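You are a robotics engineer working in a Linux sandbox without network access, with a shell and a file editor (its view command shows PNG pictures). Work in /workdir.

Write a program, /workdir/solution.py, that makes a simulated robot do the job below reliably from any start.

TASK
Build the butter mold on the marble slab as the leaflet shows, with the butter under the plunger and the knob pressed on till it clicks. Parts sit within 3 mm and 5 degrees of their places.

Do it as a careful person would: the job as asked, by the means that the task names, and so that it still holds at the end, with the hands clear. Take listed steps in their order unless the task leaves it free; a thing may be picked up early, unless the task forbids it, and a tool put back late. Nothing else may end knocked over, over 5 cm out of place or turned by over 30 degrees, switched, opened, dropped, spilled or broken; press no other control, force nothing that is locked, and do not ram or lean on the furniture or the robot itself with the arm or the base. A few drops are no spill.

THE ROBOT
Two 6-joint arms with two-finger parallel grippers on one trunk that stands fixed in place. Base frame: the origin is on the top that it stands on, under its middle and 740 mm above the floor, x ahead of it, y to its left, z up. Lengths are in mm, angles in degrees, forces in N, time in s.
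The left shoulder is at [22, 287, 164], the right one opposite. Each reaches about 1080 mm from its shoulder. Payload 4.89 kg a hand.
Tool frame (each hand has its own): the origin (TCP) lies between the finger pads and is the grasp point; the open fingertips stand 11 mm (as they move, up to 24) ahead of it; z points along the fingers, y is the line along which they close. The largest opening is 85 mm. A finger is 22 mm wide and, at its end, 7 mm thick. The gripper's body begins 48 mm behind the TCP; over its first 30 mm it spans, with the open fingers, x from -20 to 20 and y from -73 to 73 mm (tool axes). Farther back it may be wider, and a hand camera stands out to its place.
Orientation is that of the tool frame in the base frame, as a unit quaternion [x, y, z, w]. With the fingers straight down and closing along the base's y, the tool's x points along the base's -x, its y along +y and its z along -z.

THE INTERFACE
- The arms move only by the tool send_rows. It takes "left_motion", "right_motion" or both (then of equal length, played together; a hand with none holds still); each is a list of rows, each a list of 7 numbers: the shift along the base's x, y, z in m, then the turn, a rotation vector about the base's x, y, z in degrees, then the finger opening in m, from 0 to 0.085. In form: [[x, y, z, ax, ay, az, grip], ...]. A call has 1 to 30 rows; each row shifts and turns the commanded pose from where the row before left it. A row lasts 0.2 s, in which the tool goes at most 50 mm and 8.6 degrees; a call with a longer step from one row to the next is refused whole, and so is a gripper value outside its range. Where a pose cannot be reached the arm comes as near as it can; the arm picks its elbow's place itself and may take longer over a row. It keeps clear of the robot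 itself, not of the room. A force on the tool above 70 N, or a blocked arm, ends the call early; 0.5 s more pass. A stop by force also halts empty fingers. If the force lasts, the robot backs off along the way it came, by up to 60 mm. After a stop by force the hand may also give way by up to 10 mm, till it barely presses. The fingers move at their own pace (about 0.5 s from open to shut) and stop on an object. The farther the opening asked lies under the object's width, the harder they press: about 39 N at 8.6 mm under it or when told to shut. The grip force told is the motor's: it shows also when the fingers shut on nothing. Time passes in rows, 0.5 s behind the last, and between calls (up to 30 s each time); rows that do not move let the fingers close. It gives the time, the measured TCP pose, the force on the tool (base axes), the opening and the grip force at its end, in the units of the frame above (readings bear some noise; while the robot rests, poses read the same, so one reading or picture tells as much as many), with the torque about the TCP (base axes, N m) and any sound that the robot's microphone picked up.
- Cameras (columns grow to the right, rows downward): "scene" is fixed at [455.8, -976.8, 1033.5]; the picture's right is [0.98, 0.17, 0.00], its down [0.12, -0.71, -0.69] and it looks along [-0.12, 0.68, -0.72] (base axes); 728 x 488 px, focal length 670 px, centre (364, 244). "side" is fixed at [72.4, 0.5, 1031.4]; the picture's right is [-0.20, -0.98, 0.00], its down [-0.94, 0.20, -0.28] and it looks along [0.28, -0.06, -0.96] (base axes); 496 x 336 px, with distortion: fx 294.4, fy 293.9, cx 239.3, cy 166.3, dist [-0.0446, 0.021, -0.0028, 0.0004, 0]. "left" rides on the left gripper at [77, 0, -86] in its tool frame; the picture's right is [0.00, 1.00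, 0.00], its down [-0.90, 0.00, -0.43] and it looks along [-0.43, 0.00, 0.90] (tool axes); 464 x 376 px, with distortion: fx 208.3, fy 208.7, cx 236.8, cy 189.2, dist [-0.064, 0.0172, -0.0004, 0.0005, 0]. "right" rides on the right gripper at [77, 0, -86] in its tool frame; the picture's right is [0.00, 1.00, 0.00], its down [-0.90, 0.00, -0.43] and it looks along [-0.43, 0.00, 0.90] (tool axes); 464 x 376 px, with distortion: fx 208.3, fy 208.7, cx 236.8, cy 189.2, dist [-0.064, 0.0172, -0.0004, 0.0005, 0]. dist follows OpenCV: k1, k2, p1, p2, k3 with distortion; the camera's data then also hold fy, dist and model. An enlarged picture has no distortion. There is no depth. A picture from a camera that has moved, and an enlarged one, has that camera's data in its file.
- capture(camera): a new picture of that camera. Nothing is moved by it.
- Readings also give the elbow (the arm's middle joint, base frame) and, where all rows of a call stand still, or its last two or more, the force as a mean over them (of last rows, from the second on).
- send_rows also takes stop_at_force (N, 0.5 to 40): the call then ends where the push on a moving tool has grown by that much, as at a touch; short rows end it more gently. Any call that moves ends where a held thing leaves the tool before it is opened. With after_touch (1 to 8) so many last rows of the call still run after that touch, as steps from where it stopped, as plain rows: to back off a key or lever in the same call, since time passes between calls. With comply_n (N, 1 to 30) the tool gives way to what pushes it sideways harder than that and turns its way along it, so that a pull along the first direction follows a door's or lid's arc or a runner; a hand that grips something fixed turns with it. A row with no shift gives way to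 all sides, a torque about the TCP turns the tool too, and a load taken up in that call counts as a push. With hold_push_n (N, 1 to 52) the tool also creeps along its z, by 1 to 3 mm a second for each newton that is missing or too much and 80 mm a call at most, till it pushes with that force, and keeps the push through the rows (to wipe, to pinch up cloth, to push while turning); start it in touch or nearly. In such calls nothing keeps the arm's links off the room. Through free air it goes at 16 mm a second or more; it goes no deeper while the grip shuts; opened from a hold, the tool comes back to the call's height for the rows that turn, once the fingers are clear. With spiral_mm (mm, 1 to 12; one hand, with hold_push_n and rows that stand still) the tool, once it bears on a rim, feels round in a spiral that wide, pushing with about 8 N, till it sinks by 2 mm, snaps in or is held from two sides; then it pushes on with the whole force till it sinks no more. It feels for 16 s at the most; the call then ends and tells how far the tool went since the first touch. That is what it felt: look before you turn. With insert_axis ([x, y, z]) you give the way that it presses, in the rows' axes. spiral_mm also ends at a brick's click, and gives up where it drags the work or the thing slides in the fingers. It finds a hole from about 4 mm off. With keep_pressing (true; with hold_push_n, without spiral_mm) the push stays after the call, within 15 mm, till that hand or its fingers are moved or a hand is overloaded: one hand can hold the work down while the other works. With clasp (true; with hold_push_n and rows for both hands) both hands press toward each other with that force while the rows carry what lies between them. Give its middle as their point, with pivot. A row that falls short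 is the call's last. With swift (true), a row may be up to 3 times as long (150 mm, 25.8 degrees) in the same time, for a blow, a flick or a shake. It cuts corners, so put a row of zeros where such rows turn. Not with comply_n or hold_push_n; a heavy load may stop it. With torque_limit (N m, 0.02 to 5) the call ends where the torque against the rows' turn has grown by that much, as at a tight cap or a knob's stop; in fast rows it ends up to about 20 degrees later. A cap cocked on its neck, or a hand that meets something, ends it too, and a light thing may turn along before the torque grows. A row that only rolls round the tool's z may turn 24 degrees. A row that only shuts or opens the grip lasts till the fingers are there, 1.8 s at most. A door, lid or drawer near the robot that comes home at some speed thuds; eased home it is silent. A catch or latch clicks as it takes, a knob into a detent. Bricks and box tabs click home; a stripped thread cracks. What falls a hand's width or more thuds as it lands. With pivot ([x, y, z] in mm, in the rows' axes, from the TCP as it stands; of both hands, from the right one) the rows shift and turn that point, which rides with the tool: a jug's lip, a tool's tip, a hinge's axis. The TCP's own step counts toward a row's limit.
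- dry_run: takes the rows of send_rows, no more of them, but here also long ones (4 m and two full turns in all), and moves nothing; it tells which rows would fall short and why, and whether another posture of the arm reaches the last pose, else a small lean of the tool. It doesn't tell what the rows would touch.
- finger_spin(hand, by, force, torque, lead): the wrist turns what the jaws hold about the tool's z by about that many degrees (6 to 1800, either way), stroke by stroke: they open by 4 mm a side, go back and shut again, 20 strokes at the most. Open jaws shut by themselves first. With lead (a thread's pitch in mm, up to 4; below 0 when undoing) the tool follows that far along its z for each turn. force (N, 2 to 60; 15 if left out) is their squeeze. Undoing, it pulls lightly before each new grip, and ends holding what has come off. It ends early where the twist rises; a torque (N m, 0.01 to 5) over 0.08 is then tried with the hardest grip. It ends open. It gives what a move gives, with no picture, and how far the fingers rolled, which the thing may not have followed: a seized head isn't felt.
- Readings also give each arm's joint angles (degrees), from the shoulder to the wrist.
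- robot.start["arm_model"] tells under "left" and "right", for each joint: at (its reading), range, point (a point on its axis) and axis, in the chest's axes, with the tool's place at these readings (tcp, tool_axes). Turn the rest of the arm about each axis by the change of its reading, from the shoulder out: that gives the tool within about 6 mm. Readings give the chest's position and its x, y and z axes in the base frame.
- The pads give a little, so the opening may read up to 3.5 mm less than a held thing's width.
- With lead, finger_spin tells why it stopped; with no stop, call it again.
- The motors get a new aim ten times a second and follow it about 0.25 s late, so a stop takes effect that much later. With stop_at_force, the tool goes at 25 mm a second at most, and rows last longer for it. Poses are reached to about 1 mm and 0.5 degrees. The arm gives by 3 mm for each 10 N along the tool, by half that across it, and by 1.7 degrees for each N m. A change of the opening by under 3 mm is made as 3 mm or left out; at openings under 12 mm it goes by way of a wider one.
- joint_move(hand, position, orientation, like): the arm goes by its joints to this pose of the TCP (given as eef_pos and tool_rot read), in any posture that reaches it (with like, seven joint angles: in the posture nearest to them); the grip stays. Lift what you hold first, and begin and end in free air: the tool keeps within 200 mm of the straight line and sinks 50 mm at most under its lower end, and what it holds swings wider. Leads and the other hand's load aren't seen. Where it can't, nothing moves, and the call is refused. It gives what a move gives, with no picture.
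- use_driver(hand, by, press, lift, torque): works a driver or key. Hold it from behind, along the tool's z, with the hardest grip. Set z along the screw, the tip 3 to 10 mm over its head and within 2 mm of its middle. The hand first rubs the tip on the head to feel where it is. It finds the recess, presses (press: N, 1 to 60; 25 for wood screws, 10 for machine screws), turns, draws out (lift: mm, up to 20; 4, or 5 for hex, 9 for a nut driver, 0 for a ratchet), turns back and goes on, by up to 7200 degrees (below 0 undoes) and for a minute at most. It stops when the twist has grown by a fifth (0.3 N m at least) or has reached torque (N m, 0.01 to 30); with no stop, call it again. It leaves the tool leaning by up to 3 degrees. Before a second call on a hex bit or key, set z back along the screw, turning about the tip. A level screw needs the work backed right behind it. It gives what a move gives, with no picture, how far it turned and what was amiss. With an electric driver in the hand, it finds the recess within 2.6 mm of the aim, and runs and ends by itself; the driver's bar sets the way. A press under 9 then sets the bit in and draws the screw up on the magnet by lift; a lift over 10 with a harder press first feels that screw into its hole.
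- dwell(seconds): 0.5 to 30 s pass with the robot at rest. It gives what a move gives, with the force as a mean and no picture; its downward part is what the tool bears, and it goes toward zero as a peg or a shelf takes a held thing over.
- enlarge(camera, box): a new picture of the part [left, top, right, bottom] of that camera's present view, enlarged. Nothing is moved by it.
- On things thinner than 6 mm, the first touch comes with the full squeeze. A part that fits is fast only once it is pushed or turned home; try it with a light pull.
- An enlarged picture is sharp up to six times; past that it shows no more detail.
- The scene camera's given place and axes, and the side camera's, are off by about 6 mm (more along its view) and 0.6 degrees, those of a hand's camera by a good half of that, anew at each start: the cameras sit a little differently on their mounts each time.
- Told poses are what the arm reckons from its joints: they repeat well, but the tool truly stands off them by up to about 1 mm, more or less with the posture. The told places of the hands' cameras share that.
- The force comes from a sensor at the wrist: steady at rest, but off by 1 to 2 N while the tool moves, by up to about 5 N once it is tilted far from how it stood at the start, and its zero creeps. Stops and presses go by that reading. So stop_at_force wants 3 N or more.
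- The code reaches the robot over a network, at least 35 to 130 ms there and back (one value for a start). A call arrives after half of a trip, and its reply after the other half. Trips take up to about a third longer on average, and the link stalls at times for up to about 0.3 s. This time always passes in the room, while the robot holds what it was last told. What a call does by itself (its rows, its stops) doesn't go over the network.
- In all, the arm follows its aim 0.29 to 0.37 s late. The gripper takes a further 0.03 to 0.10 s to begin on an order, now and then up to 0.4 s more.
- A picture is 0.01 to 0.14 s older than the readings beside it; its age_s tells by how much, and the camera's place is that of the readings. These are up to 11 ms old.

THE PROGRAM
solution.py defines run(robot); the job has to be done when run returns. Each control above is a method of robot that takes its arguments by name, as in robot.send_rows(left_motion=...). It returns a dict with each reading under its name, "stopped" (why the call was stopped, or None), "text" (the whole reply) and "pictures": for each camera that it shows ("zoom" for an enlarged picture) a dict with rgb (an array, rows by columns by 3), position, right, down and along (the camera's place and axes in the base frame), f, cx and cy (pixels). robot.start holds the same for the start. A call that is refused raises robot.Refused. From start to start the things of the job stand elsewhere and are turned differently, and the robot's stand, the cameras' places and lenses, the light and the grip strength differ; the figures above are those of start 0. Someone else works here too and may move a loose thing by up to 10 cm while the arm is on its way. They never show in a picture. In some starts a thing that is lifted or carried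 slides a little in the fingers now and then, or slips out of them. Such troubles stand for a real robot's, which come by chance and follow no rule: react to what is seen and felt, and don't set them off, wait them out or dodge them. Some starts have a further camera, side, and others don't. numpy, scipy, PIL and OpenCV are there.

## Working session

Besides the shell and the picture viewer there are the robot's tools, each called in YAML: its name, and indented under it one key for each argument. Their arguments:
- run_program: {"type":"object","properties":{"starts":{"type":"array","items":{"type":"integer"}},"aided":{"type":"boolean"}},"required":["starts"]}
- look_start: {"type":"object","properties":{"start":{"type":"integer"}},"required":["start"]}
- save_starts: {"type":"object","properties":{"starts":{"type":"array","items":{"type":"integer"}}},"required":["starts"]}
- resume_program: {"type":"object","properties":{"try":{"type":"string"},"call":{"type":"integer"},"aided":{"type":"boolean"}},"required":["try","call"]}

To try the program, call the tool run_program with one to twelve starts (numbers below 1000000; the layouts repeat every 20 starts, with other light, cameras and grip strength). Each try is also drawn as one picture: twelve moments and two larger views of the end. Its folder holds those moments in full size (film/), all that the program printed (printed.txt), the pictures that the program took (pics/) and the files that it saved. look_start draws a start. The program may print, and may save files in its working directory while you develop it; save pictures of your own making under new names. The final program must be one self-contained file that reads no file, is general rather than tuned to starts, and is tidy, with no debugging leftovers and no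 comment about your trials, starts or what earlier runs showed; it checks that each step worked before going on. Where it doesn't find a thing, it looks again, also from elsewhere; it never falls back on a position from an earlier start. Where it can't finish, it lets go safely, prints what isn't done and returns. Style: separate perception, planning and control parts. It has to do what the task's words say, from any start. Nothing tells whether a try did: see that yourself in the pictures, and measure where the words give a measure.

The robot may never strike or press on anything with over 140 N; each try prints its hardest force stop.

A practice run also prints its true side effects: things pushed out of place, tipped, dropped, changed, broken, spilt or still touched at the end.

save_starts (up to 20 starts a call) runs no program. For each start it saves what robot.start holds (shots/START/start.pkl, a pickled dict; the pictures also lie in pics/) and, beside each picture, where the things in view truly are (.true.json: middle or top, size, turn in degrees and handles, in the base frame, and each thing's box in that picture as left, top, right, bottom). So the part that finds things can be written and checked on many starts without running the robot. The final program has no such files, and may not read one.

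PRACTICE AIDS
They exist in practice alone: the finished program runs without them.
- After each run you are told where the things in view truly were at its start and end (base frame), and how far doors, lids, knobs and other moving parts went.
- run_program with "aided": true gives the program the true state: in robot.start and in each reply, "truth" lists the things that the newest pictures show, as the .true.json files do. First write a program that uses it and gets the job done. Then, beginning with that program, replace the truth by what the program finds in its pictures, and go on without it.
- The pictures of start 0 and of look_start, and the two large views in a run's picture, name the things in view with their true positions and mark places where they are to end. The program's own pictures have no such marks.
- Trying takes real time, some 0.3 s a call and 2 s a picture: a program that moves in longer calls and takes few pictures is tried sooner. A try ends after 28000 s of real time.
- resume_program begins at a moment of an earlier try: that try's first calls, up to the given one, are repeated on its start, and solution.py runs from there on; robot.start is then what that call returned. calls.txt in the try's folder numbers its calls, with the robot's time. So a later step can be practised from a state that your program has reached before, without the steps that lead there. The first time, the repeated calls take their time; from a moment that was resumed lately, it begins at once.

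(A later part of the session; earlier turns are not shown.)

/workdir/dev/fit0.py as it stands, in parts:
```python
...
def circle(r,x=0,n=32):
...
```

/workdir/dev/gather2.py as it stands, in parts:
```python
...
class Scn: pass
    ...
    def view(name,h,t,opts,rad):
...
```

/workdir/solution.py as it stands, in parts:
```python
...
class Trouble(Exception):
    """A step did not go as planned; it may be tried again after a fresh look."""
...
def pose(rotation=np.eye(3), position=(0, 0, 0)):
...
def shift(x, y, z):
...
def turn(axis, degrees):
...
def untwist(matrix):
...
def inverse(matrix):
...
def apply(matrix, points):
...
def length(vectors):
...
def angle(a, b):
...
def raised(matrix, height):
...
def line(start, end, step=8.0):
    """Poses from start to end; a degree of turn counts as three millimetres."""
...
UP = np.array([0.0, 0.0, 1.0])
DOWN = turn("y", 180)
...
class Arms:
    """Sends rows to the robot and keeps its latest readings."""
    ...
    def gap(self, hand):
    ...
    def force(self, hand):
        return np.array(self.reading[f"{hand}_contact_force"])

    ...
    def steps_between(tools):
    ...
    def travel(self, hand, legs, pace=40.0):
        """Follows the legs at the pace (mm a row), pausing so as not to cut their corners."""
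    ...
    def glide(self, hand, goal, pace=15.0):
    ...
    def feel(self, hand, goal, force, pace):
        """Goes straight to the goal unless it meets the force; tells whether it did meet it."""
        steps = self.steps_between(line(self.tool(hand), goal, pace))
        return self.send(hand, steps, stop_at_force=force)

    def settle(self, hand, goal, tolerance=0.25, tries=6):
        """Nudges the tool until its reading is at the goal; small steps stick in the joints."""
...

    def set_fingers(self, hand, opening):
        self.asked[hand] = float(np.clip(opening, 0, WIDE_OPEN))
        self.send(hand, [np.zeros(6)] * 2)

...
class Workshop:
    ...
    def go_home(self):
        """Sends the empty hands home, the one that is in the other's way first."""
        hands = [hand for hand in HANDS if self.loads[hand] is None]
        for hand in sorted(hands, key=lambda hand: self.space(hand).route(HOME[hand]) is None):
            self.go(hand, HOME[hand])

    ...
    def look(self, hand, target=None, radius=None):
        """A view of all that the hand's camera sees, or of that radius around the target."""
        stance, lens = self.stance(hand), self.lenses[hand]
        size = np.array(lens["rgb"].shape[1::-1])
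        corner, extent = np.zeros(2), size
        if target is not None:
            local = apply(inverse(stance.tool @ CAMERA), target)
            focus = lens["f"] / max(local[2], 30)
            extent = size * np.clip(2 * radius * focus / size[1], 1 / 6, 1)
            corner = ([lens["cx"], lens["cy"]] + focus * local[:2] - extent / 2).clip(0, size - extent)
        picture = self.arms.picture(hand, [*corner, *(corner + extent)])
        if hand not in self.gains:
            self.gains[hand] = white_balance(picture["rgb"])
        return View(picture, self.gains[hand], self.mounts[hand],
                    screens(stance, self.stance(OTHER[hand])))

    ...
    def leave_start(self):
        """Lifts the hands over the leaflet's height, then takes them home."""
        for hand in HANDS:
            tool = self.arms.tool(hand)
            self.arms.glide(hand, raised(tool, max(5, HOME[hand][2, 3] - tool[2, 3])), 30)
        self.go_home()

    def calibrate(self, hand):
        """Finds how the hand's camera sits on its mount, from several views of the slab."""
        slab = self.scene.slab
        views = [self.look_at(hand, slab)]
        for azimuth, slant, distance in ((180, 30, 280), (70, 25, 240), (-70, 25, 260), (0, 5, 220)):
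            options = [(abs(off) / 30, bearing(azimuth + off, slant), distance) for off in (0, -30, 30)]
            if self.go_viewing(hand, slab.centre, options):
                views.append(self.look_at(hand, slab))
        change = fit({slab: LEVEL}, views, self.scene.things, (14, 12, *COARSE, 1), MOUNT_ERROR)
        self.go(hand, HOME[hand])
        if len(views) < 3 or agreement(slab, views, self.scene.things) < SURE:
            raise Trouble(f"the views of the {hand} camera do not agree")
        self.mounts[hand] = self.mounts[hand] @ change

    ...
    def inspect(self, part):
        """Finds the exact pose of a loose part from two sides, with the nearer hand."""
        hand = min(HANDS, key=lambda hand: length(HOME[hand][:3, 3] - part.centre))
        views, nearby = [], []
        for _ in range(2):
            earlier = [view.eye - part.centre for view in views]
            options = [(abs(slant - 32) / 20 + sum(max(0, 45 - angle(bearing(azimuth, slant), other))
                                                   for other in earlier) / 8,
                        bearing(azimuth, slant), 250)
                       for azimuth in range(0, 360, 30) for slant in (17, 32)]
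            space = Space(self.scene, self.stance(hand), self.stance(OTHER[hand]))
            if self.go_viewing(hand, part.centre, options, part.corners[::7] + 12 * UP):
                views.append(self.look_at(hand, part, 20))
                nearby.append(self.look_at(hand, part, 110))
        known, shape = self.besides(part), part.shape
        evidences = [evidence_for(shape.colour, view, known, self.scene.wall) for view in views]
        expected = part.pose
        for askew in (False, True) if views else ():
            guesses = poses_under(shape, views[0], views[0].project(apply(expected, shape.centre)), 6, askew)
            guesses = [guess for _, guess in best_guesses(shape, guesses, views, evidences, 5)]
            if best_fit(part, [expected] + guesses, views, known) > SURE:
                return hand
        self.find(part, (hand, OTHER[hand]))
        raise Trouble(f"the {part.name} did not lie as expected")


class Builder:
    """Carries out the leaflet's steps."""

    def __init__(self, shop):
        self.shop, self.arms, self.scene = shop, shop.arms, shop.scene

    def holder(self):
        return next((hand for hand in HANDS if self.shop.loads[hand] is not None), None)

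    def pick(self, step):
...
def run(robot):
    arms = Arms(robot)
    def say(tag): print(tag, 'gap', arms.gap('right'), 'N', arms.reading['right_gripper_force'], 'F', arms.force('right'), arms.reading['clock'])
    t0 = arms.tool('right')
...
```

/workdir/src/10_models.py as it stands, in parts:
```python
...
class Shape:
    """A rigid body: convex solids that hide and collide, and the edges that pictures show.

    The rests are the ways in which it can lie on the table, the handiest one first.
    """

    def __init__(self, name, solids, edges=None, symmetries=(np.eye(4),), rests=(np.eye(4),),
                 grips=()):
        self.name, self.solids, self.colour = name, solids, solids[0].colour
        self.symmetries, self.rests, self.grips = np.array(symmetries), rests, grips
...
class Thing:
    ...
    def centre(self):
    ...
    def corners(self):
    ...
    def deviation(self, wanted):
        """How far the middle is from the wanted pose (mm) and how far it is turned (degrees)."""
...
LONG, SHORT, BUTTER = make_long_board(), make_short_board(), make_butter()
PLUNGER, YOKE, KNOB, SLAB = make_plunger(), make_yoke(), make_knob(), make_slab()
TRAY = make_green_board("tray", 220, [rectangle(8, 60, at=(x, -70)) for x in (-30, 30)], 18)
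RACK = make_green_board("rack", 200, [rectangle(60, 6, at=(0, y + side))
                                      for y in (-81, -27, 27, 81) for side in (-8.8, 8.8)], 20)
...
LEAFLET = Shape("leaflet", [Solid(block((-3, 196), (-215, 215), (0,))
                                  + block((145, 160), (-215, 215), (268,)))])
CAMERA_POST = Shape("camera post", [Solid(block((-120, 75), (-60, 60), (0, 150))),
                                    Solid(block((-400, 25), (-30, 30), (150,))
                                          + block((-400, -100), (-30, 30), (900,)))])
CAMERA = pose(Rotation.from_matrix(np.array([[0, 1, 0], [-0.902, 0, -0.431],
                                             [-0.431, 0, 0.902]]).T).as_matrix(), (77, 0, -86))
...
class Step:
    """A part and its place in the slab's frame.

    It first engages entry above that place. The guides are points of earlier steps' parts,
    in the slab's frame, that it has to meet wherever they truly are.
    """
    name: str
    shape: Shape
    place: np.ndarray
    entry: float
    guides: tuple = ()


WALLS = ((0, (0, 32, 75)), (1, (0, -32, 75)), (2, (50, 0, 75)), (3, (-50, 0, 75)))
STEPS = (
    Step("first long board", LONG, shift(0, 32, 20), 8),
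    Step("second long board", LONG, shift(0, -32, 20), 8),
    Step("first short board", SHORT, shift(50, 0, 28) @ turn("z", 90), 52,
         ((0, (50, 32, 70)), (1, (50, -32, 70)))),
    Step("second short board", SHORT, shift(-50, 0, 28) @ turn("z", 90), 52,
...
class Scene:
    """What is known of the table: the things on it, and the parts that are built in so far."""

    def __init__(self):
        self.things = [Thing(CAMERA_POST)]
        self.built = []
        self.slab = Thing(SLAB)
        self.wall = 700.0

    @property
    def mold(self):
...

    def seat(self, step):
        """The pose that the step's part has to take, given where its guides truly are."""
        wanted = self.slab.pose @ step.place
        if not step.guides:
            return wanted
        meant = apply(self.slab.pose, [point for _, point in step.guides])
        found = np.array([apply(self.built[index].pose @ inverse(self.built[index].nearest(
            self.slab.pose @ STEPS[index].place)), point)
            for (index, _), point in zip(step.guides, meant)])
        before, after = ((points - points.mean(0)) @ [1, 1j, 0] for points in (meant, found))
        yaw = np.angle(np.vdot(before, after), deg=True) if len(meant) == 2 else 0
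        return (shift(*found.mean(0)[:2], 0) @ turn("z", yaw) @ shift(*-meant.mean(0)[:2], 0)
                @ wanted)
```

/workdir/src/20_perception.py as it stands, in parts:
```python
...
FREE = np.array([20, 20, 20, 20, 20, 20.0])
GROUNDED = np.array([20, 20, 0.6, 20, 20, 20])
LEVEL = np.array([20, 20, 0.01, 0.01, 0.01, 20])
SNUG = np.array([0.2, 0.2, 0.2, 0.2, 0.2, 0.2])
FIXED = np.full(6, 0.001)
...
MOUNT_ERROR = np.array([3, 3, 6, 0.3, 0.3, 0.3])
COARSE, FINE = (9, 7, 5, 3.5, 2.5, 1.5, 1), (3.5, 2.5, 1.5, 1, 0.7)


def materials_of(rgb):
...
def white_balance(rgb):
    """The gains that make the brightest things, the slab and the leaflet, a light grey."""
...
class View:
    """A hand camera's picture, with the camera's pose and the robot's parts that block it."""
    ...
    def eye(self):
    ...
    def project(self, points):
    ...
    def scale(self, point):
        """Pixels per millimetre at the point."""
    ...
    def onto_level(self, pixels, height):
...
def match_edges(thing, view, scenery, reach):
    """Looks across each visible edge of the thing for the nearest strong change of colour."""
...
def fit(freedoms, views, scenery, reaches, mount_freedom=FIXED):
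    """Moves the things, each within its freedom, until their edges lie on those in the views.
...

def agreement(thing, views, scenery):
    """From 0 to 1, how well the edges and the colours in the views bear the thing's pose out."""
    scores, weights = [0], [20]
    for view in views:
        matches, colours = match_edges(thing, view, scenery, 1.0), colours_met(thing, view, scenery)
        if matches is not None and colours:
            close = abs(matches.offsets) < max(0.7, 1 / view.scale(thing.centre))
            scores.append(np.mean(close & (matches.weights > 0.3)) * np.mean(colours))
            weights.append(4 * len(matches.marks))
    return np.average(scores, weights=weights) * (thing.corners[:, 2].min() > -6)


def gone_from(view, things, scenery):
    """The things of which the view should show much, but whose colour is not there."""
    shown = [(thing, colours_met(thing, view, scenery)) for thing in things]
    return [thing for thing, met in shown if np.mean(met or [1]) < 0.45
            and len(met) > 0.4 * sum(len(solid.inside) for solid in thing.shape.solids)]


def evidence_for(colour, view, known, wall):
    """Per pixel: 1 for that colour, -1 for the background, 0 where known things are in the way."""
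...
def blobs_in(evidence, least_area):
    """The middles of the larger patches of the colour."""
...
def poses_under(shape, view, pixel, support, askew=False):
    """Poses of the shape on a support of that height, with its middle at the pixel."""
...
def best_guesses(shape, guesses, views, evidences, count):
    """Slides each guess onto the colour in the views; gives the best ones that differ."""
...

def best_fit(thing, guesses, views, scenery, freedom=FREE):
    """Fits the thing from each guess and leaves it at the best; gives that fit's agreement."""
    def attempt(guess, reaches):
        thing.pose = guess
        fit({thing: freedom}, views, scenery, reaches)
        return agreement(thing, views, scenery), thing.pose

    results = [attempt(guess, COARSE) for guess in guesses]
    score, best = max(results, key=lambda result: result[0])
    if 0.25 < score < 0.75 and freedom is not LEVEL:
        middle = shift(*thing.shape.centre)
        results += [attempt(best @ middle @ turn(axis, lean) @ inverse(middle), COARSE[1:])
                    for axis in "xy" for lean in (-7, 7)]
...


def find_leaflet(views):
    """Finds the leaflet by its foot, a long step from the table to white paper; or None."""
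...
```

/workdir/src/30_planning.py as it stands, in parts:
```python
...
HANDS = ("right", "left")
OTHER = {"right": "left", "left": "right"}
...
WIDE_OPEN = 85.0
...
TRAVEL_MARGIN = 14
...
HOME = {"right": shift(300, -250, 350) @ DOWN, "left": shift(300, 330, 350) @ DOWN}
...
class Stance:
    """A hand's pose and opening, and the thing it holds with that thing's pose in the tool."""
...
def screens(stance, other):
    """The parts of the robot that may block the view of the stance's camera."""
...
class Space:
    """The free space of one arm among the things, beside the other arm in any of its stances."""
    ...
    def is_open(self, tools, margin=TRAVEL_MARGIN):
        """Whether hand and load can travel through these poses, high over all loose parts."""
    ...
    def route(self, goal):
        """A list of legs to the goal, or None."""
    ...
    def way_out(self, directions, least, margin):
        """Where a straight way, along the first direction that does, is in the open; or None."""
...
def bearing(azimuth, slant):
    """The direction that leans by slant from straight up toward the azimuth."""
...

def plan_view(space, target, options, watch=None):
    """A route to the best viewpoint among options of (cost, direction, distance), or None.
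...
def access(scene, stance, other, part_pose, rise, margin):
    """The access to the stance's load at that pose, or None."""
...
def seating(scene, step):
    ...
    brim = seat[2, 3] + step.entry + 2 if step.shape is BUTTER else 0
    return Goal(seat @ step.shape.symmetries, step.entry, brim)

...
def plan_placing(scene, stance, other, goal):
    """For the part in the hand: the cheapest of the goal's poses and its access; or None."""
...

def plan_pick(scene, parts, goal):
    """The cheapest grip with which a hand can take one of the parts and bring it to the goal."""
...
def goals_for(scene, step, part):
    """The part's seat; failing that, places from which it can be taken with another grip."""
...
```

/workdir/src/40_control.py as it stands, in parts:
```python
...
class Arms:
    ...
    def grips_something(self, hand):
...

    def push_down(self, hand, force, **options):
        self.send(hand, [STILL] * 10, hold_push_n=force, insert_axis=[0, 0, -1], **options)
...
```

```bash
cd /workdir; python3 - <<'EOF'
p='src/30_planning.py'; s=open(p).read()
def rep(a,b):
    global s
    assert s.count(a)==1,(a,s.count(a)); s=s.replace(a,b)
rep('''    entry: float
    brim: float = 0.0
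''','''    entry: float
    brim: float = 0.0
    step: Step = None
''')
rep('step.entry, brim)','step.entry, brim, step)')
open(p,'w').write(s)
EOF
cat > src/50_job.py <<'EOF'

# ======================================================================================
# Job
# ======================================================================================

SEEN, SURE, PLAIN = 0.42, 0.55, 0.7     # agreements: found, confirmed, beyond doubt
TRIES = 9
BUTTER_SQUEEZE = 5.5                    # about 8 N, which holds the butter and leaves no dent
LOOKOUTS = {"right": [HOME["right"], shift(220, -200, 350) @ DOWN, shift(380, -120, 380) @ DOWN],
            "left": [HOME["left"], shift(260, 160, 380) @ DOWN, shift(380, 200, 380) @ DOWN]}


class Mover:
    """Moves the hands, and what they hold, among the known things."""

    def __init__(self, arms, scene):
        self.arms, self.scene = arms, scene
        self.loads, self.holds = dict.fromkeys(HANDS), dict.fromkeys(HANDS, np.eye(4))

    @property
    def holder(self):
        return next((hand for hand in HANDS if self.loads[hand] is not None), None)

    def stance(self, hand):
        tool, load = self.arms.tool(hand), self.loads[hand]
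        if load is not None:
            load.pose = tool @ self.holds[hand]
        return Stance(hand, tool, self.arms.gap(hand), load, self.holds[hand])

    def space(self, hand, *later_stances):
        return Space(self.scene, self.stance(hand), [self.stance(OTHER[hand]), *later_stances])

    def withdraw(self, hand):
        """Takes the hand straight out into the open, if it is not there."""
        space, tool = self.space(hand), self.arms.tool(hand)
        if not space.is_open(tool, TRAVEL_MARGIN - 4):
            directions = (UP, -tool[:3, 2]) if self.loads[hand] else (-tool[:3, 2], UP)
            ends = (space.way_out(directions, 15, margin) for margin in (0, -12))
            self.arms.glide(hand, next((end for end in ends if end is not None), raised(tool, 50)))

    def go(self, hand, goal):
        if abs(untwist(inverse(goal) @ self.arms.tool(hand))).max() < 2:
            return
        self.withdraw(hand)
        legs = self.space(hand).route(goal)
        if legs is None:
            raise Trouble(f"there is no free way for the {hand} hand")
        self.arms.travel(hand, legs, 40 if self.loads[hand] is None else 25)

    def go_home(self):
        """Sends the empty hands home, the one that is in the other's way first."""
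        hands = [hand for hand in HANDS if self.loads[hand] is None]
        for hand in hands:
            self.withdraw(hand)
        for hand in sorted(hands, key=lambda hand: self.space(hand).route(HOME[hand]) is None):
            self.go(hand, HOME[hand])
            self.arms.set_fingers(hand, WIDE_OPEN)

    def go_viewing(self, hand, target, options, watch=None, later_stances=()):
        legs = plan_view(self.space(hand, *later_stances), target, options, watch)
        if legs:
            self.arms.travel(hand, legs)
        return bool(legs)

    def leave_start(self):
        """Lifts the hands over the leaflet's height, then takes them home."""
        for hand in HANDS:
            tool = self.arms.tool(hand)
            self.arms.glide(hand, raised(tool, max(5, HOME[hand][2, 3] - tool[2, 3])), 30)
        self.go_home()

    def confirm_held(self):
        hand = self.holder
        if hand and not self.arms.grips_something(hand):
            part, self.loads[hand] = self.loads[hand], None
            self.scene.lose(part)
            raise Trouble(f"the {part} slipped out of the fingers")


class Surveyor:
    """Looks with the hands' cameras to keep the scene known."""

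    def __init__(self, mover, lenses):
        self.mover, self.arms, self.scene, self.lenses = mover, mover.arms, mover.scene, lenses
        self.gains, self.mounts = {}, {hand: np.eye(4) for hand in HANDS}

    def look(self, hand, target=None, radius=None):
        """A view of all that the hand's camera sees, or of that radius around the target."""
        stance, lens = self.mover.stance(hand), self.lenses[hand]
        size = np.array(lens["rgb"].shape[1::-1])
        corner, extent = np.zeros(2), size
        if target is not None:
            local = apply(inverse(stance.tool @ CAMERA), target)
            focus = lens["f"] / max(local[2], 30)
            extent = size * np.clip(2 * radius * focus / size[1], 1 / 6, 1)
            middle = [lens["cx"], lens["cy"]] + focus * local[:2]
            corner = (middle - extent / 2).clip(0, size - extent)
        picture = self.arms.picture(hand, [*corner, *(corner + extent)])
        if hand not in self.gains:
            self.gains[hand] = white_balance(picture["rgb"])
        return View(picture, self.gains[hand], self.mounts[hand],
                    screens(stance, self.mover.stance(OTHER[hand])))

    def look_at(self, hand, thing, border=15):
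        return self.look(hand, thing.centre, thing.shape.radius + border)

    def lookouts(self, hands):
        """Takes the hands to one lookout after another, and gives the one that has arrived."""
        for index, hand in itertools.product(range(len(LOOKOUTS["left"])), hands):
            if index and not self.mover.space(hand).route(LOOKOUTS[hand][index]):
                self.mover.go_home()
            self.mover.go(hand, LOOKOUTS[hand][index])
            yield hand

    def spot(self, shape, hand, askew):
        """The best agreement and pose of the shape among the unexplained patches of its colour."""
        scene, wide, fixture = self.scene, self.look(hand), shape in (SLAB, TRAY, RACK)
        evidence = evidence_for(shape.colour, wide, scene.things, scene.wall)
        least = 0.2 * (shape.radius * wide.scale(wide.onto_level(wide.size / 2, 20))) ** 2
        found = [(0, None)]
        for pixel in blobs_in(evidence, least):
            supports = [0] if fixture else supports_under(scene, wide, pixel)
            rough = [guess for support in supports for score, guess in best_guesses(
                shape, poses_under(shape, wide, pixel, support, askew), [wide], [evidence], 8)
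                if score > 0.25]
            if rough:
                trial = Thing(shape, rough[0])
                found.append((best_fit(trial, rough, [self.look_at(hand, trial, 30)], scene.things,
                                       LEVEL if fixture else GROUNDED), trial.pose))
        return max(found, key=lambda entry: entry[0])

    def find(self, thing):
        """Looks for the thing all over the table; tells whether it was found."""
        self.scene.lose(thing)
        hands = HANDS if thing.shape in (TRAY, BUTTER, PLUNGER, YOKE, KNOB) else HANDS[::-1]
        for askew in (False, True) if thing.shape.grips else (False,):
            for hand in self.lookouts(hands):
                score, place = self.spot(thing.shape, hand, askew)
                if score > SEEN:
                    self.scene.regain(thing, place)
                    return True
        return False

    def find_leaflet(self):
        for _ in self.lookouts(HANDS):
            leaflet = leaflet_in([self.look(hand) for hand in HANDS])
            if leaflet is not None:
                self.scene.things.append(leaflet)
                self.scene.wall = leaflet.pose[0, 3] + 175
                return
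        raise Trouble("the leaflet is not to be seen")

    def calibrate(self, hand):
        """Finds how the hand's camera sits on its mount, from several views of the slab."""
        slab, things = self.scene.slab, self.scene.things
        self.mover.go_home()
        if not self.find(slab):
            raise Trouble("the slab is not to be seen")
        views = [self.look_at(hand, slab)]
        for azimuth, slant, distance in ((180, 30, 280), (70, 25, 240), (-70, 25, 260), (0, 5, 220)):
            options = [(abs(off) / 30, bearing(azimuth + off, slant), distance)
                       for off in (0, -30, 30)]
            if self.mover.go_viewing(hand, slab.centre, options):
                views.append(self.look_at(hand, slab))
        change = fit({slab: LEVEL}, views, things, (14, 12, *COARSE, 1), MOUNT_ERROR)
        if len(views) < 3 or agreement(slab, views, things) < SURE:
            raise Trouble(f"the views of the {hand} camera do not agree")
        self.mounts[hand] = self.mounts[hand] @ change

    def survey(self):
        persist(self.mover.leave_start)
        persist(self.find_leaflet)
        for hand in HANDS:
            persist(self.calibrate, hand)
        persist(self.mover.go_home)
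        for shape in [step.shape for step in STEPS] + [RACK, TRAY]:
            persist(self.find, Thing(shape))

    def review(self, shape):
        """From home, notices what has been moved; finds that again, and lost parts of the shape."""
        scene = self.scene
        sought = [thing for thing in scene.lost if thing.shape is shape]
        for hand in HANDS:
            loose = [thing for thing in scene.things if thing.shape.colour and thing not in scene.mold]
            sought += gone_from(self.look(hand), loose, scene.things)
            for thing in sought:
                scene.lose(thing)
        for thing in sought:
            self.find(thing)
            self.mover.go_home()

    def inspect(self, part):
        """Finds the exact pose of a loose part from two sides, with the nearer hand."""
        hand = min(HANDS, key=lambda hand: length(HOME[hand][:3, 3] - part.centre))
        views = []
        for _ in range(2):
            options = sides_to_inspect([view.eye - part.centre for view in views])
            if self.mover.go_viewing(hand, part.centre, options, part.corners[::7] + 12 * UP):
                views.append(self.look_at(hand, part, 20))
        if not views or locate(part, views, self.scene) < SURE:
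            self.scene.lose(part)
            raise Trouble(f"the {part} does not lie where it was seen")

    def confirm_unmoved(self, hand, part):
        expected = part.pose
        score = best_fit(part, [expected], [self.look_at(hand, part)], self.scene.things, GROUNDED)
        distance, degrees = part.deviation(expected)
        part.pose = expected
        if score < SEEN or distance > 5 or degrees > 8:
            raise Trouble(f"the {part} has moved")

    def measure(self, part, target, guesses=()):
        """Fits the part and the mold to a view of each camera; gives the part's agreement."""
        scene, goal = self.scene, apply(target, part.shape.centre)
        radius = max(part.shape.radius + length(part.centre - goal) / 2 + 15, 65)
        middle, expected = (part.centre + goal) / 2, part.pose
        views = [self.look(hand, middle, radius) for hand in HANDS]
        if best_fit(part, [expected], views, scene.things) < PLAIN:
            best_fit(part, [expected, *guesses], views, scene.things)
        fit({scene.slab: FIXED, **dict.fromkeys(scene.built, SNUG), part: FREE}, views, scene.things,
            FINE + (0.7,))
        return agreement(part, views, scene.things)

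    def measure_hold(self, hand, target):
        """Finds how the part truly sits in the fingers, in which it may have slid."""
        self.mover.confirm_held()
        stance = self.mover.stance(hand)
        score = self.measure(stance.load, target, slid_poses(stance.tool, stance.hold))
        if score < SEEN:
            raise Trouble(f"the {stance.load} is not to be seen in the fingers")
        self.mover.holds[hand] = inverse(stance.tool) @ stance.load.pose


class Builder:
    """Carries out the leaflet's steps."""

    def __init__(self, robot):
        self.arms, self.scene = Arms(robot), Scene()
        self.mover = Mover(self.arms, self.scene)
        self.eyes = Surveyor(self.mover, robot.start["pictures"])

    def choose(self, step):
        """The loose part for the step, with its pose known exactly."""
        self.eyes.review(step.shape)
        parts = self.scene.loose(step.shape)
        if not parts:
            raise Trouble(f"the {step.shape.name} is not to be seen")
        nearest = min(parts, key=lambda part: part.deviation(self.scene.seat(step))[0])
        plan = None
        if len(parts) > 1 and nearest.deviation(self.scene.seat(step))[0] > 100:
            plan = plan_pick(self.scene, parts, seating(self.scene, step))
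        part = plan[0].load if plan else nearest
        self.eyes.inspect(part)
        return part

    def pick(self, step, part):
        arms, mover = self.arms, self.mover
        plans = (plan_pick(self.scene, [part], goal) for goal in goals_for(self.scene, step, part))
        stance, way = next(filter(None, plans), (None, None))
        if stance is None:
            raise Trouble(f"no grip on the {part} will do")
        hand = stance.hand
        mover.go(OTHER[hand], HOME[OTHER[hand]])
        arms.set_fingers(hand, way.opening)
        mover.go(hand, way.outside)
        self.eyes.confirm_unmoved(hand, part)
        if arms.feel(hand, way.tool, 8, 5):
            arms.glide(hand, way.outside)
            raise Trouble(f"the fingers met something on the way to the {part}")
        arms.settle(hand, way.tool)
        arms.set_fingers(hand, stance.opening - (BUTTER_SQUEEZE if part.shape is BUTTER else 10))
        if not arms.grips_something(hand) or abs(arms.gap(hand) - stance.opening + 1) > 3.5:
            arms.set_fingers(hand, way.opening)
            arms.glide(hand, way.outside)
            raise Trouble(f"the fingers did not close on the {part}")
        mover.loads[hand], mover.holds[hand] = part, inverse(arms.tool(hand)) @ part.pose
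        arms.glide(hand, way.above, 10)
        mover.confirm_held()

    def post_observer(self, hand, goal, target, way):
        """Puts the other hand where its camera sees the held part and its place from the side."""
        stance = self.mover.stance(hand)
        shape = stance.load.shape
        self.mover.go_viewing(
            OTHER[hand], apply(target, shape.centre) + goal.entry / 2 * UP,
            sides_to_observe(way.tool[:3, 1]),
            apply(raised(target, goal.entry + 5), shape.corners[::5]),
            [replace(stance, tool=way.tool), replace(stance, tool=way.outside)])

    def align(self, hand, goal, target):
        """Brings the part just over its place, watching it; gives that place as last seen."""
        arms, mover, part = self.arms, self.mover, self.mover.loads[hand]
        for look in range(4):
            self.eyes.measure_hold(hand, target)
            if goal.step:
                target = part.nearest(self.scene.seat(goal.step))
            over = raised(target, goal.entry + 4)
            miss = steps_between(np.array([part.pose, over]))[0]
            if length(miss[:2]) < 0.4 + 0.15 * look and length(miss[3:]) < 0.5 * (1 + look):
                if abs(miss[2]) < 2.5:
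                    break
            tool = over @ inverse(mover.holds[hand])
            if max(length(miss[:2]), length(miss[3:])) > 3:
                arms.glide(hand, raised(tool, max(5, -miss[2])), 8)
            if abs(miss[2]) > 4 and arms.feel(hand, tool, 8, 5):
                raise Trouble(f"the {part} met something over its place")
            arms.settle(hand, tool)
        return target

    def lower(self, hand, goal, target):
        """Lowers the part into its place; tells whether it got all the way down."""
        arms, stance = self.arms, self.mover.stance(hand)
        release = goal.release(target, stance)
        bottom = release @ inverse(stance.hold)

        def height():
            self.mover.confirm_held()
            return arms.tool(hand)[2, 3] - bottom[2, 3]

        arms.feel(hand, raised(bottom, 0 if release[2, 3] > target[2, 3] else -2), 10)
        if goal.step is STEPS[-1]:
            return height() < 7 and self.click_home(hand)
        return height() < 2

    def click_home(self, hand):
        clicks = self.arms.clicks
        for force in (15, 25, 37, 50):
            self.arms.push_down(hand, force)
            if self.arms.clicks > clicks:
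                return True
        return False

    def put(self, step):
        """Seats the held part or, if this grip does not allow that, lays it down for another."""
        arms, mover, scene, hand = self.arms, self.mover, self.scene, self.mover.holder
        stance, resting = mover.stance(hand), mover.stance(OTHER[hand])
        part = stance.load
        plans = ((goal, plan_placing(scene, stance, resting, goal))
                 for goal in goals_for(scene, step, part))
        goal, (target, way) = next((plan for plan in plans if plan[1]), (None, (None, None)))
        if goal is None:
            raise Trouble(f"there is no way to set the {part} down")
        mover.go(hand, way.above)
        self.post_observer(hand, goal, target, way)
        for _ in range(3):
            target = self.align(hand, goal, target)
            stance = mover.stance(hand)
            way = access(scene, stance, resting, goal.release(target, stance), 20, -1)
            if way is None:
                raise Trouble(f"the {part} has slid too far in the fingers")
            if self.lower(hand, goal, target):
                break
            arms.glide(hand, raised(target, goal.entry + 4) @ inverse(stance.hold), 6)
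        else:
            raise Trouble(f"the {part} does not go down into its place")
        arms.set_fingers(hand, way.opening)
        mover.loads[hand], part.pose = None, target
        arms.glide(hand, way.outside)
        if self.eyes.measure(part, target) < SEEN:
            scene.lose(part)
            raise Trouble(f"the {part} is not to be seen where it was let go")
        return part

    def sits(self, step, part):
        distance, degrees = part.deviation(self.scene.slab.pose @ step.place)
        return distance < 3 and degrees < 4.5

    def advance(self, step):
        """Brings a part for the step into its place."""
        self.mover.confirm_held()
        self.mover.go_home()
        if self.mover.holder is None:
            part = self.choose(step)
            if not self.sits(step, part):
                self.pick(step, part)
        if self.mover.holder is not None:
            part = self.put(step)
        if not self.sits(step, part):
            raise Trouble(f"the {part} is not in its place yet")
        self.scene.built.append(part)

    def build(self):
        self.eyes.survey()
        for step in STEPS[len(self.scene.built):]:
            persist(self.advance, step)


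def persist(action, *arguments):
    """Does the action, trying again after trouble."""
    for _ in range(TRIES):
        try:
            return action(*arguments)
        except Trouble as trouble:
            print(f"Trying again: {trouble}.")
    raise Trouble("the same step went wrong too often")


def run(robot):
    builder = Builder(robot)
    try:
        builder.build()
    except Trouble as trouble:
        print(f"Stopped: {trouble}.")
    builder.mover.go_home()
EOF
python3 - <<'EOF'
def edit(p,*pairs):
    s=open(p).read()
    for a,b in pairs:
        assert s.count(a)==1,(a,s.count(a)); s=s.replace(a,b)
    open(p,'w').write(s)
edit('/workdir/src/10_models.py',('''    """What is known of the table: the things on it, and the parts that are built in so far."""
''','''    """What is known of the table: the things on it, those lost from sight, and those built in."""
'''),('''        self.built = []
''','''        self.lost, self.built = [], []
'''),('''    def seat(self, step):''','''    def lose(self, thing):
        self.things = [other for other in self.things if other is not thing]
        self.lost = [other for other in self.lost if other is not thing] + [thing]

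    def regain(self, thing, place):
        self.lost.remove(thing)
        self.things.append(thing)
        thing.pose = place

    def seat(self, step):'''))
edit('/workdir/src/20_perception.py',('def find_leaflet(views):','''def supports_under(scene, view, pixel):
    """The heights of what a part at that pixel may lie on: the table or a board, and the mold."""
    heights = [height for height in (28, 80) if any(
        thing.distance(view.onto_level([pixel], height + 10), 30)[0] < 30
        and thing.corners[:, 2].max() > height - 3 for thing in scene.mold)]
    return [6] + heights


def locate(part, views, scene):
    """Fits a part that lies about where it is thought to, perhaps turned; gives the agreement."""
    shape, expected = part.shape, part.pose
    known = [thing for thing in scene.things if thing is not part]
    evidences = [evidence_for(shape.colour, view, known, scene.wall) for view in views]
    pixel, support = views[0].project(part.centre), part.corners[:, 2].min()
    results = []
    for askew in (False, True):
        guesses = best_guesses(shape, poses_under(shape, views[0], pixel, support, askew),
                               views, evidences, 5)
        score = best_fit(part, [expected] + [guess for _, guess in guesses], views, known)
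        results.append((score, part.pose))
        if score > PLAIN:
            break
    score, part.pose = max(results, key=lambda result: result[0])
    return score


def slid_poses(tool, hold):
    """Poses into which a held part may have slid or swung between the pads."""
    return [tool @ shift(0, 0, 12 + depth) @ turn("y", swing) @ shift(0, 0, -12) @ hold
            for depth in (0, 9) for swing in (-45, -30, -15, 0, 15, 30, 45)]


def leaflet_in(views):'''),('''COARSE, FINE = (9, 7, 5, 3.5, 2.5, 1.5, 1), (3.5, 2.5, 1.5, 1, 0.7)
''','''COARSE, FINE = (9, 7, 5, 3.5, 2.5, 1.5, 1), (3.5, 2.5, 1.5, 1, 0.7)
SEEN, SURE, PLAIN = 0.42, 0.55, 0.7     # agreements: found, confirmed, beyond doubt
'''))
edit('/workdir/src/50_job.py',('''SEEN, SURE, PLAIN = 0.42, 0.55, 0.7     # agreements: found, confirmed, beyond doubt
''',''))
edit('/workdir/src/30_planning.py',('def plan_view(','''def sides_to_inspect(earlier):
    """Options for a view of a lying part, from another side than the earlier directions."""
    sides = [(slant, bearing(azimuth, slant)) for azimuth in range(0, 360, 30) for slant in (17, 32)]
    return [(abs(slant - 32) / 20 + sum(max(0, 45 - angle(side, seen)) for seen in earlier) / 8,
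             side, 250) for slant, side in sides]


def sides_to_observe(closing):
    """Options for a flat view of a part in the other hand, whose fingers close along that line."""
    return [(abs(slant - 55) / 15 + 1 - abs(bearing(azimuth, 90) @ closing) + farther / 40,
             bearing(azimuth, slant), 260 + farther)
            for azimuth in range(0, 360, 20) for slant in (40, 55, 65) for farther in (0, 60)]


def plan_view('''))
EOF
cat > dev/dbg.py <<'EOF'


# ---- development aids (not part of the final program) ----
import pickle, time, traceback
np.set_printoptions(precision=2, suppress=True, linewidth=170)
DBG = dict(n=0, b=None, calls=0, base=0, out=open('log.txt', 'w'))
SHAPES = {s.name: s for s in (LONG, SHORT, BUTTER, PLUNGER, YOKE, KNOB, SLAB, TRAY, RACK, LEAFLET, CAMERA_POST)}
def _overlay(v, things, scenery):
    im = np.clip(v.rgb * 1.2, 0, 255).astype(np.uint8)
    for t in things:
        m = match_edges(t, v, scenery, 1.0)
        if m is None: continue
        good = (m.weights > .3) & (abs(m.offsets) < max(.7, 1 / v.scale(t.centre)))
        for p, g in zip(v.project(apply(t.pose, m.marks)), good):
            cv2.circle(im, tuple(p.round().astype(int).tolist()), 0, (0, 255, 255) if g else (255, 0, 255), 2)
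    return cv2.copyMakeBorder(im, 0, max(0, 384 - im.shape[0]), 0, max(0, 464 - im.shape[1]), 0)[:384, :464]
def _save(tag, views, things, scenery):
    DBG['n'] += 1
    cv2.imwrite(f"o{DBG['n']:03d}_{tag.replace(' ', '_')}.jpg", np.hstack([_overlay(v, things, scenery) for v in views])[..., ::-1])
    return DBG['n']
def _say(*a, loud=False):
    head = f"[{DBG['calls'] + DBG['base']:3d} {DBG['b'].arms.reading['clock']:5.0f}]"
    _print(head, *a, file=DBG['out'], flush=True)
    if loud: _print(head, *a)
_print = print
def print(*a): _say(*a, loud=True)
def _wrap(owner, name, after):
    inner = owner[name] if isinstance(owner, dict) else getattr(owner, name)
    def outer(*a, **k):
        t0 = time.process_time(); DBG['depth'] = DBG.get('depth', 0) + 1
        try: r = inner(*a, **k)
        finally: DBG['depth'] -= 1
        DBG['dt'] = time.process_time() - t0
        after(r, *a, **k); return r
    if isinstance(owner, dict): owner[name] = outer
    else: setattr(owner, name, outer)
def _ypr(T): return Rotation.from_matrix(T[:3, :3]).as_euler('ZYX', degrees=True).round(1)
def _fitted(r, t, g, v, s, *f):
    import sys
    if sys._getframe(2).f_code.co_name != 'measure':
        _say(f"  fit {t} {r:.2f}", t.centre.round(1), _ypr(t.pose), '#', _save(f'fit_{t}', v, [t], s), f"{DBG['dt']:.1f}s", sys._getframe(2).f_code.co_name)
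_wrap(globals(), 'best_fit', _fitted)
def _agree(r, t, v, s): DBG['views'] = v
_wrap(globals(), 'agreement', _agree)
def _measured(r, b, part, target, *g):
    _say(f"  measure {part} {r:.2f} off", untwist(inverse(part.nearest(target)) @ part.pose), '#', _save(f'm_{part}', DBG['views'], b.scene.mold + [part], b.scene.things), f"{DBG['dt']:.1f}s")
_wrap(Surveyor, 'measure', _measured)
def _F(a, h): return np.array(a.reading[h + '_contact_force'])
_wrap(Arms, 'feel', lambda r, a, h, g, f, p=0: _say('  feel', h, 'stop' if r else 'free', 'left', (g[:3, 3] - a.tool(h)[:3, 3]).round(2), 'F', _F(a, h), a.reading['stopped'] or ''))
_wrap(Arms, 'push_down', lambda r, a, h, f, **k: _say('  push', h, f, k, a.tool(h)[:3, 3], 'F', _F(a, h), a.reading['stopped'] or ''))
_wrap(Arms, 'set_fingers', lambda r, a, h, o: o < 84 and _say('  fingers', h, round(o, 1), 'gap', a.gap(h), 'N', a.reading[h + '_gripper_force']))
_wrap(globals(), 'plan_pick', lambda r, sc, p, g: _say('plan_pick', 'seat' if g.step else 'park', r and (r[0].hand, str(r[0].load), r[1].tool[:3, 3].round(), 'lean', int(angle(r[1].tool[:3, 2], -UP)), 'open', r[1].opening), f"{DBG['dt']:.1f}s"))
_wrap(globals(), 'plan_view', lambda r, s, *a: (r is None or DBG['dt'] > 4) and _say('plan_view', s.stance.hand, r is not None, f"{DBG['dt']:.1f}s"))
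_wrap(globals(), 'gone_from', lambda r, v, t, s: r and _say('gone', [str(x) for x in r], '#', _save('gone', [v], r, s), loud=True))
def _state(b):
    sc = b.scene; every = sc.things + sc.lost
    S = dict(things=[(str(t), t.pose, t in sc.lost) for t in every], built=[every.index(t) for t in sc.built], wall=sc.wall, gains=b.eyes.gains, mounts=b.eyes.mounts, asked=b.arms.asked,
             lenses={h: dict(f=l['f'], cx=l['cx'], cy=l['cy'], shape=l['rgb'].shape) for h, l in b.eyes.lenses.items() if h in HANDS}, call=DBG['calls'] + DBG['base'])
    pickle.dump(S, open(f"state_{S['call']}.pkl", 'wb')); _say('STATE', len(sc.built), 'built')
_wrap(Surveyor, 'survey', lambda r, e: _state(DBG['b']))
_wrap(Builder, 'advance', lambda r, b, step: _state(b))
class _Spy:
    def __init__(s, r): s.r = r; s.start = dict(r.start); s.start.setdefault('pictures', {}); s.Refused = r.Refused
    def __getattr__(s, n):
        def call(**k):
            DBG['calls'] += 1; r = getattr(s.r, n)(**k); DBG['text'] = r['text']
            extra = [l for l in r['text'].splitlines() if any(w in l.lower() for w in ('sound', 'click', 'thud', 'heard', 'short', 'slip', 'touch')) and not l.startswith('stopped')]
            if extra or (r.get('stopped') and 'stop_at_force' not in k): _say('      >>', n, r.get('stopped'), extra)
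            return r
        return call
_init = Builder.__init__
def _new(s, r):
    _init(s, r); DBG['b'] = s
    if 'RESUME' in globals():
        S = pickle.loads(RESUME); sc = s.scene; every = [Thing(SHAPES[n], p) for n, p, _ in S['things']]
        sc.things = [t for t, e in zip(every, S['things']) if not e[2]]; sc.lost = [t for t in every if t not in sc.things]
        sc.built = [every[i] for i in S['built']]; sc.slab = next(t for t in every if t.shape is SLAB); sc.wall = S['wall']
        s.eyes.gains, s.eyes.mounts, s.arms.asked, DBG['base'] = S['gains'], S['mounts'], S['asked'], S['call']
        s.eyes.lenses = {h: dict(l, rgb=np.zeros(l['shape'])) for h, l in S['lenses'].items()}
        s.eyes.survey = lambda: None
Builder.__init__ = _new
_run = run
def run(robot):
    try: _run(_Spy(robot)); _say('END built', len(DBG['b'].scene.built), loud=True)
    except Exception: _print(traceback.format_exc())
EOF
cat > res.sh <<'EOF'
#!/bin/bash
# usage: res.sh RUN CALL [extras]: build a debug program that resumes from the saved state
cd /workdir; f=runs/$1/state_$2.pkl; shift; shift
python3 -c "print('\nRESUME =', repr(open('$f','rb').read()))" > /tmp/resume.py
./build.sh /tmp/resume.py dev/dbg.py "$@"
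EOF
chmod +x res.sh; ./build.sh dev/dbg.py; python3 -m pyflakes solution.py 2>&1 | head; cat dev/t9.py | head -40
```

```text
1931 solution.py
python3.13: No module named pyflakes
from h import *
ims=[]
for s,h in ((35,'left'),(28,'right'),(26,'right')):
    f=glob.glob(f'runs/00[78]_start{s}/D.pkl')[0]
    D=pickle.load(open(f,'rb')); T=truth(D)
    slab=[t for t in T if t.shape is SLAB][0]; p0=slab.pose
    V=[mk(D,f'slab_{h}{i}') for i in range(3)]+[mk(D,'half1_right' if h=='right' else 'half0_left')]
    slab.pose=shift(4,-4,0)@p0@turn('z',3)
    for rep in range(3):
        fit({slab:LEVEL},V,T,(14,12)+COARSE+(1,.7) if rep==0 else FINE,MOUNT_ERROR,True)
        print(s,untwist(inverse(V[0].told)@V[0].pose),slab.pose[:2,3]-p0[:2,3],[round(agreement(slab,[v],T),2) for v in V])
        if rep==0: ims+=[overlay(v,[slab],T) for v in V]
    # everything this hand saw, one mount
    K=[k for k in D if k!='truth' and D[k]['hand']==h and 'wide' not in k]
    M={h:inverse(V[0].told)@V[0].pose}; W=[mk(D,k,M) for k in K]
    fr={t:(LEVEL if t.shape in(SLAB,TRAY,RACK) else FREE) for t in T if t.shape is not LEAFLET and t.tilt==0}
    fit(fr,W,T,(5,)+FINE+FINE,MOUNT_ERROR,True); print('   all',untwist(inverse(W[0].told)@W[0].pose),slab.pose[:2,3]-p0[:2,3])
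    P=[w.pose for w in W]; fit(fr,W,T,FINE,ARM_ERROR*2)
    for k,w,p in zip(K,W,P): print('      ',k,untwist(inverse(p)@w.pose),joints_for(h,D[k]['tool'])[0].round())
montage(ims,4)
```

run_program:
  starts: [25]

```text
start 25: the program ran to its end; ended at 757 s after 404 calls; force stops 0; side effects: none; picture: runs/014_start25/film.png
truly, at the start (base frame, mm): marble slab middle [325.0, 61.0, 14.0], turned -83.0 degrees; long mold board middle [430.0, 337.0, 38.0], turned -92.0 degrees; short mold board middle [376.0, 339.0, 42.0], turned -92.0 degrees; long mold board middle [322.0, 340.0, 38.0], turned -92.0 degrees; short mold board middle [268.0, 342.0, 42.0], turned -92.0 degrees; cold butter block middle [427.0, -167.0, 23.0], turned -39.0 degrees; butter plunger middle [442.0, -292.0, 42.0], turned 77.0 degrees; mold yoke middle [240.0, -273.0, 14.0], turned -73.0 degrees; plunger knob middle [294.0, -120.0, 26.0], turned 36.0 degrees; butter mold leaflet middle [595.0, 65.0, 133.0], turned -89.0 degrees; green rack board middle [349.0, 339.0, 10.0], turned -92.0 degrees; ball of twine middle [626.0, 610.0, 35.0], turned -160.0 degrees; green parts board middle [346.0, -195.0, 9.0], turned -90.0 degrees
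truly, at the end (base frame, mm): marble slab middle [325.0, 61.0, 14.0], turned -83.0 degrees; long mold board middle [294.0, 57.0, 50.0], turned 97.0 degrees; short mold board middle [320.0, 110.0, 62.0], turned -173.0 degrees; long mold board middle [358.0, 65.0, 50.0], turned 97.0 degrees; short mold board middle [332.0, 11.0, 62.0], turned -173.0 degrees; cold butter block middle [326.0, 61.0, 43.0], turned 98.0 degrees; butter plunger middle [326.0, 61.0, 92.0], turned 97.0 degrees; mold yoke middle [327.0, 61.0, 86.0], turned 97.0 degrees; plunger knob middle [145.0, -110.0, 17.0], turned 58.0 degrees; butter mold leaflet middle [595.0, 65.0, 133.0], turned -89.0 degrees; green parts board middle [347.0, -195.0, 9.0], turned -90.0 degrees; green rack board middle [349.0, 339.0, 10.0], turned -92.0 degrees
[275   471] Trying again: the butter is not in its place yet.
[371   667] Trying again: the right hand stopped in row 4 (right hand): the held thing left the tool; the commanded pose is now the measured one.
[375   676] Trying again: the knob is not to be seen in the fingers.
[379   686] Trying again: the knob is not to be seen in the fingers.
[383   697] Trying again: the knob is not to be seen in the fingers.
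[387   708] Trying again: the knob is not to be seen in the fingers.
[391   719] Trying again: the knob is not to be seen in the fingers.
[395   729] Trying again: the knob is not to be seen in the fingers.
[399   740] Trying again: the knob is not to be seen in the fingers.
[403   751] Trying again: the knob is not to be seen in the fingers.
[403   751] Stopped: the same step went wrong too often.
[404   757] END built 7
```

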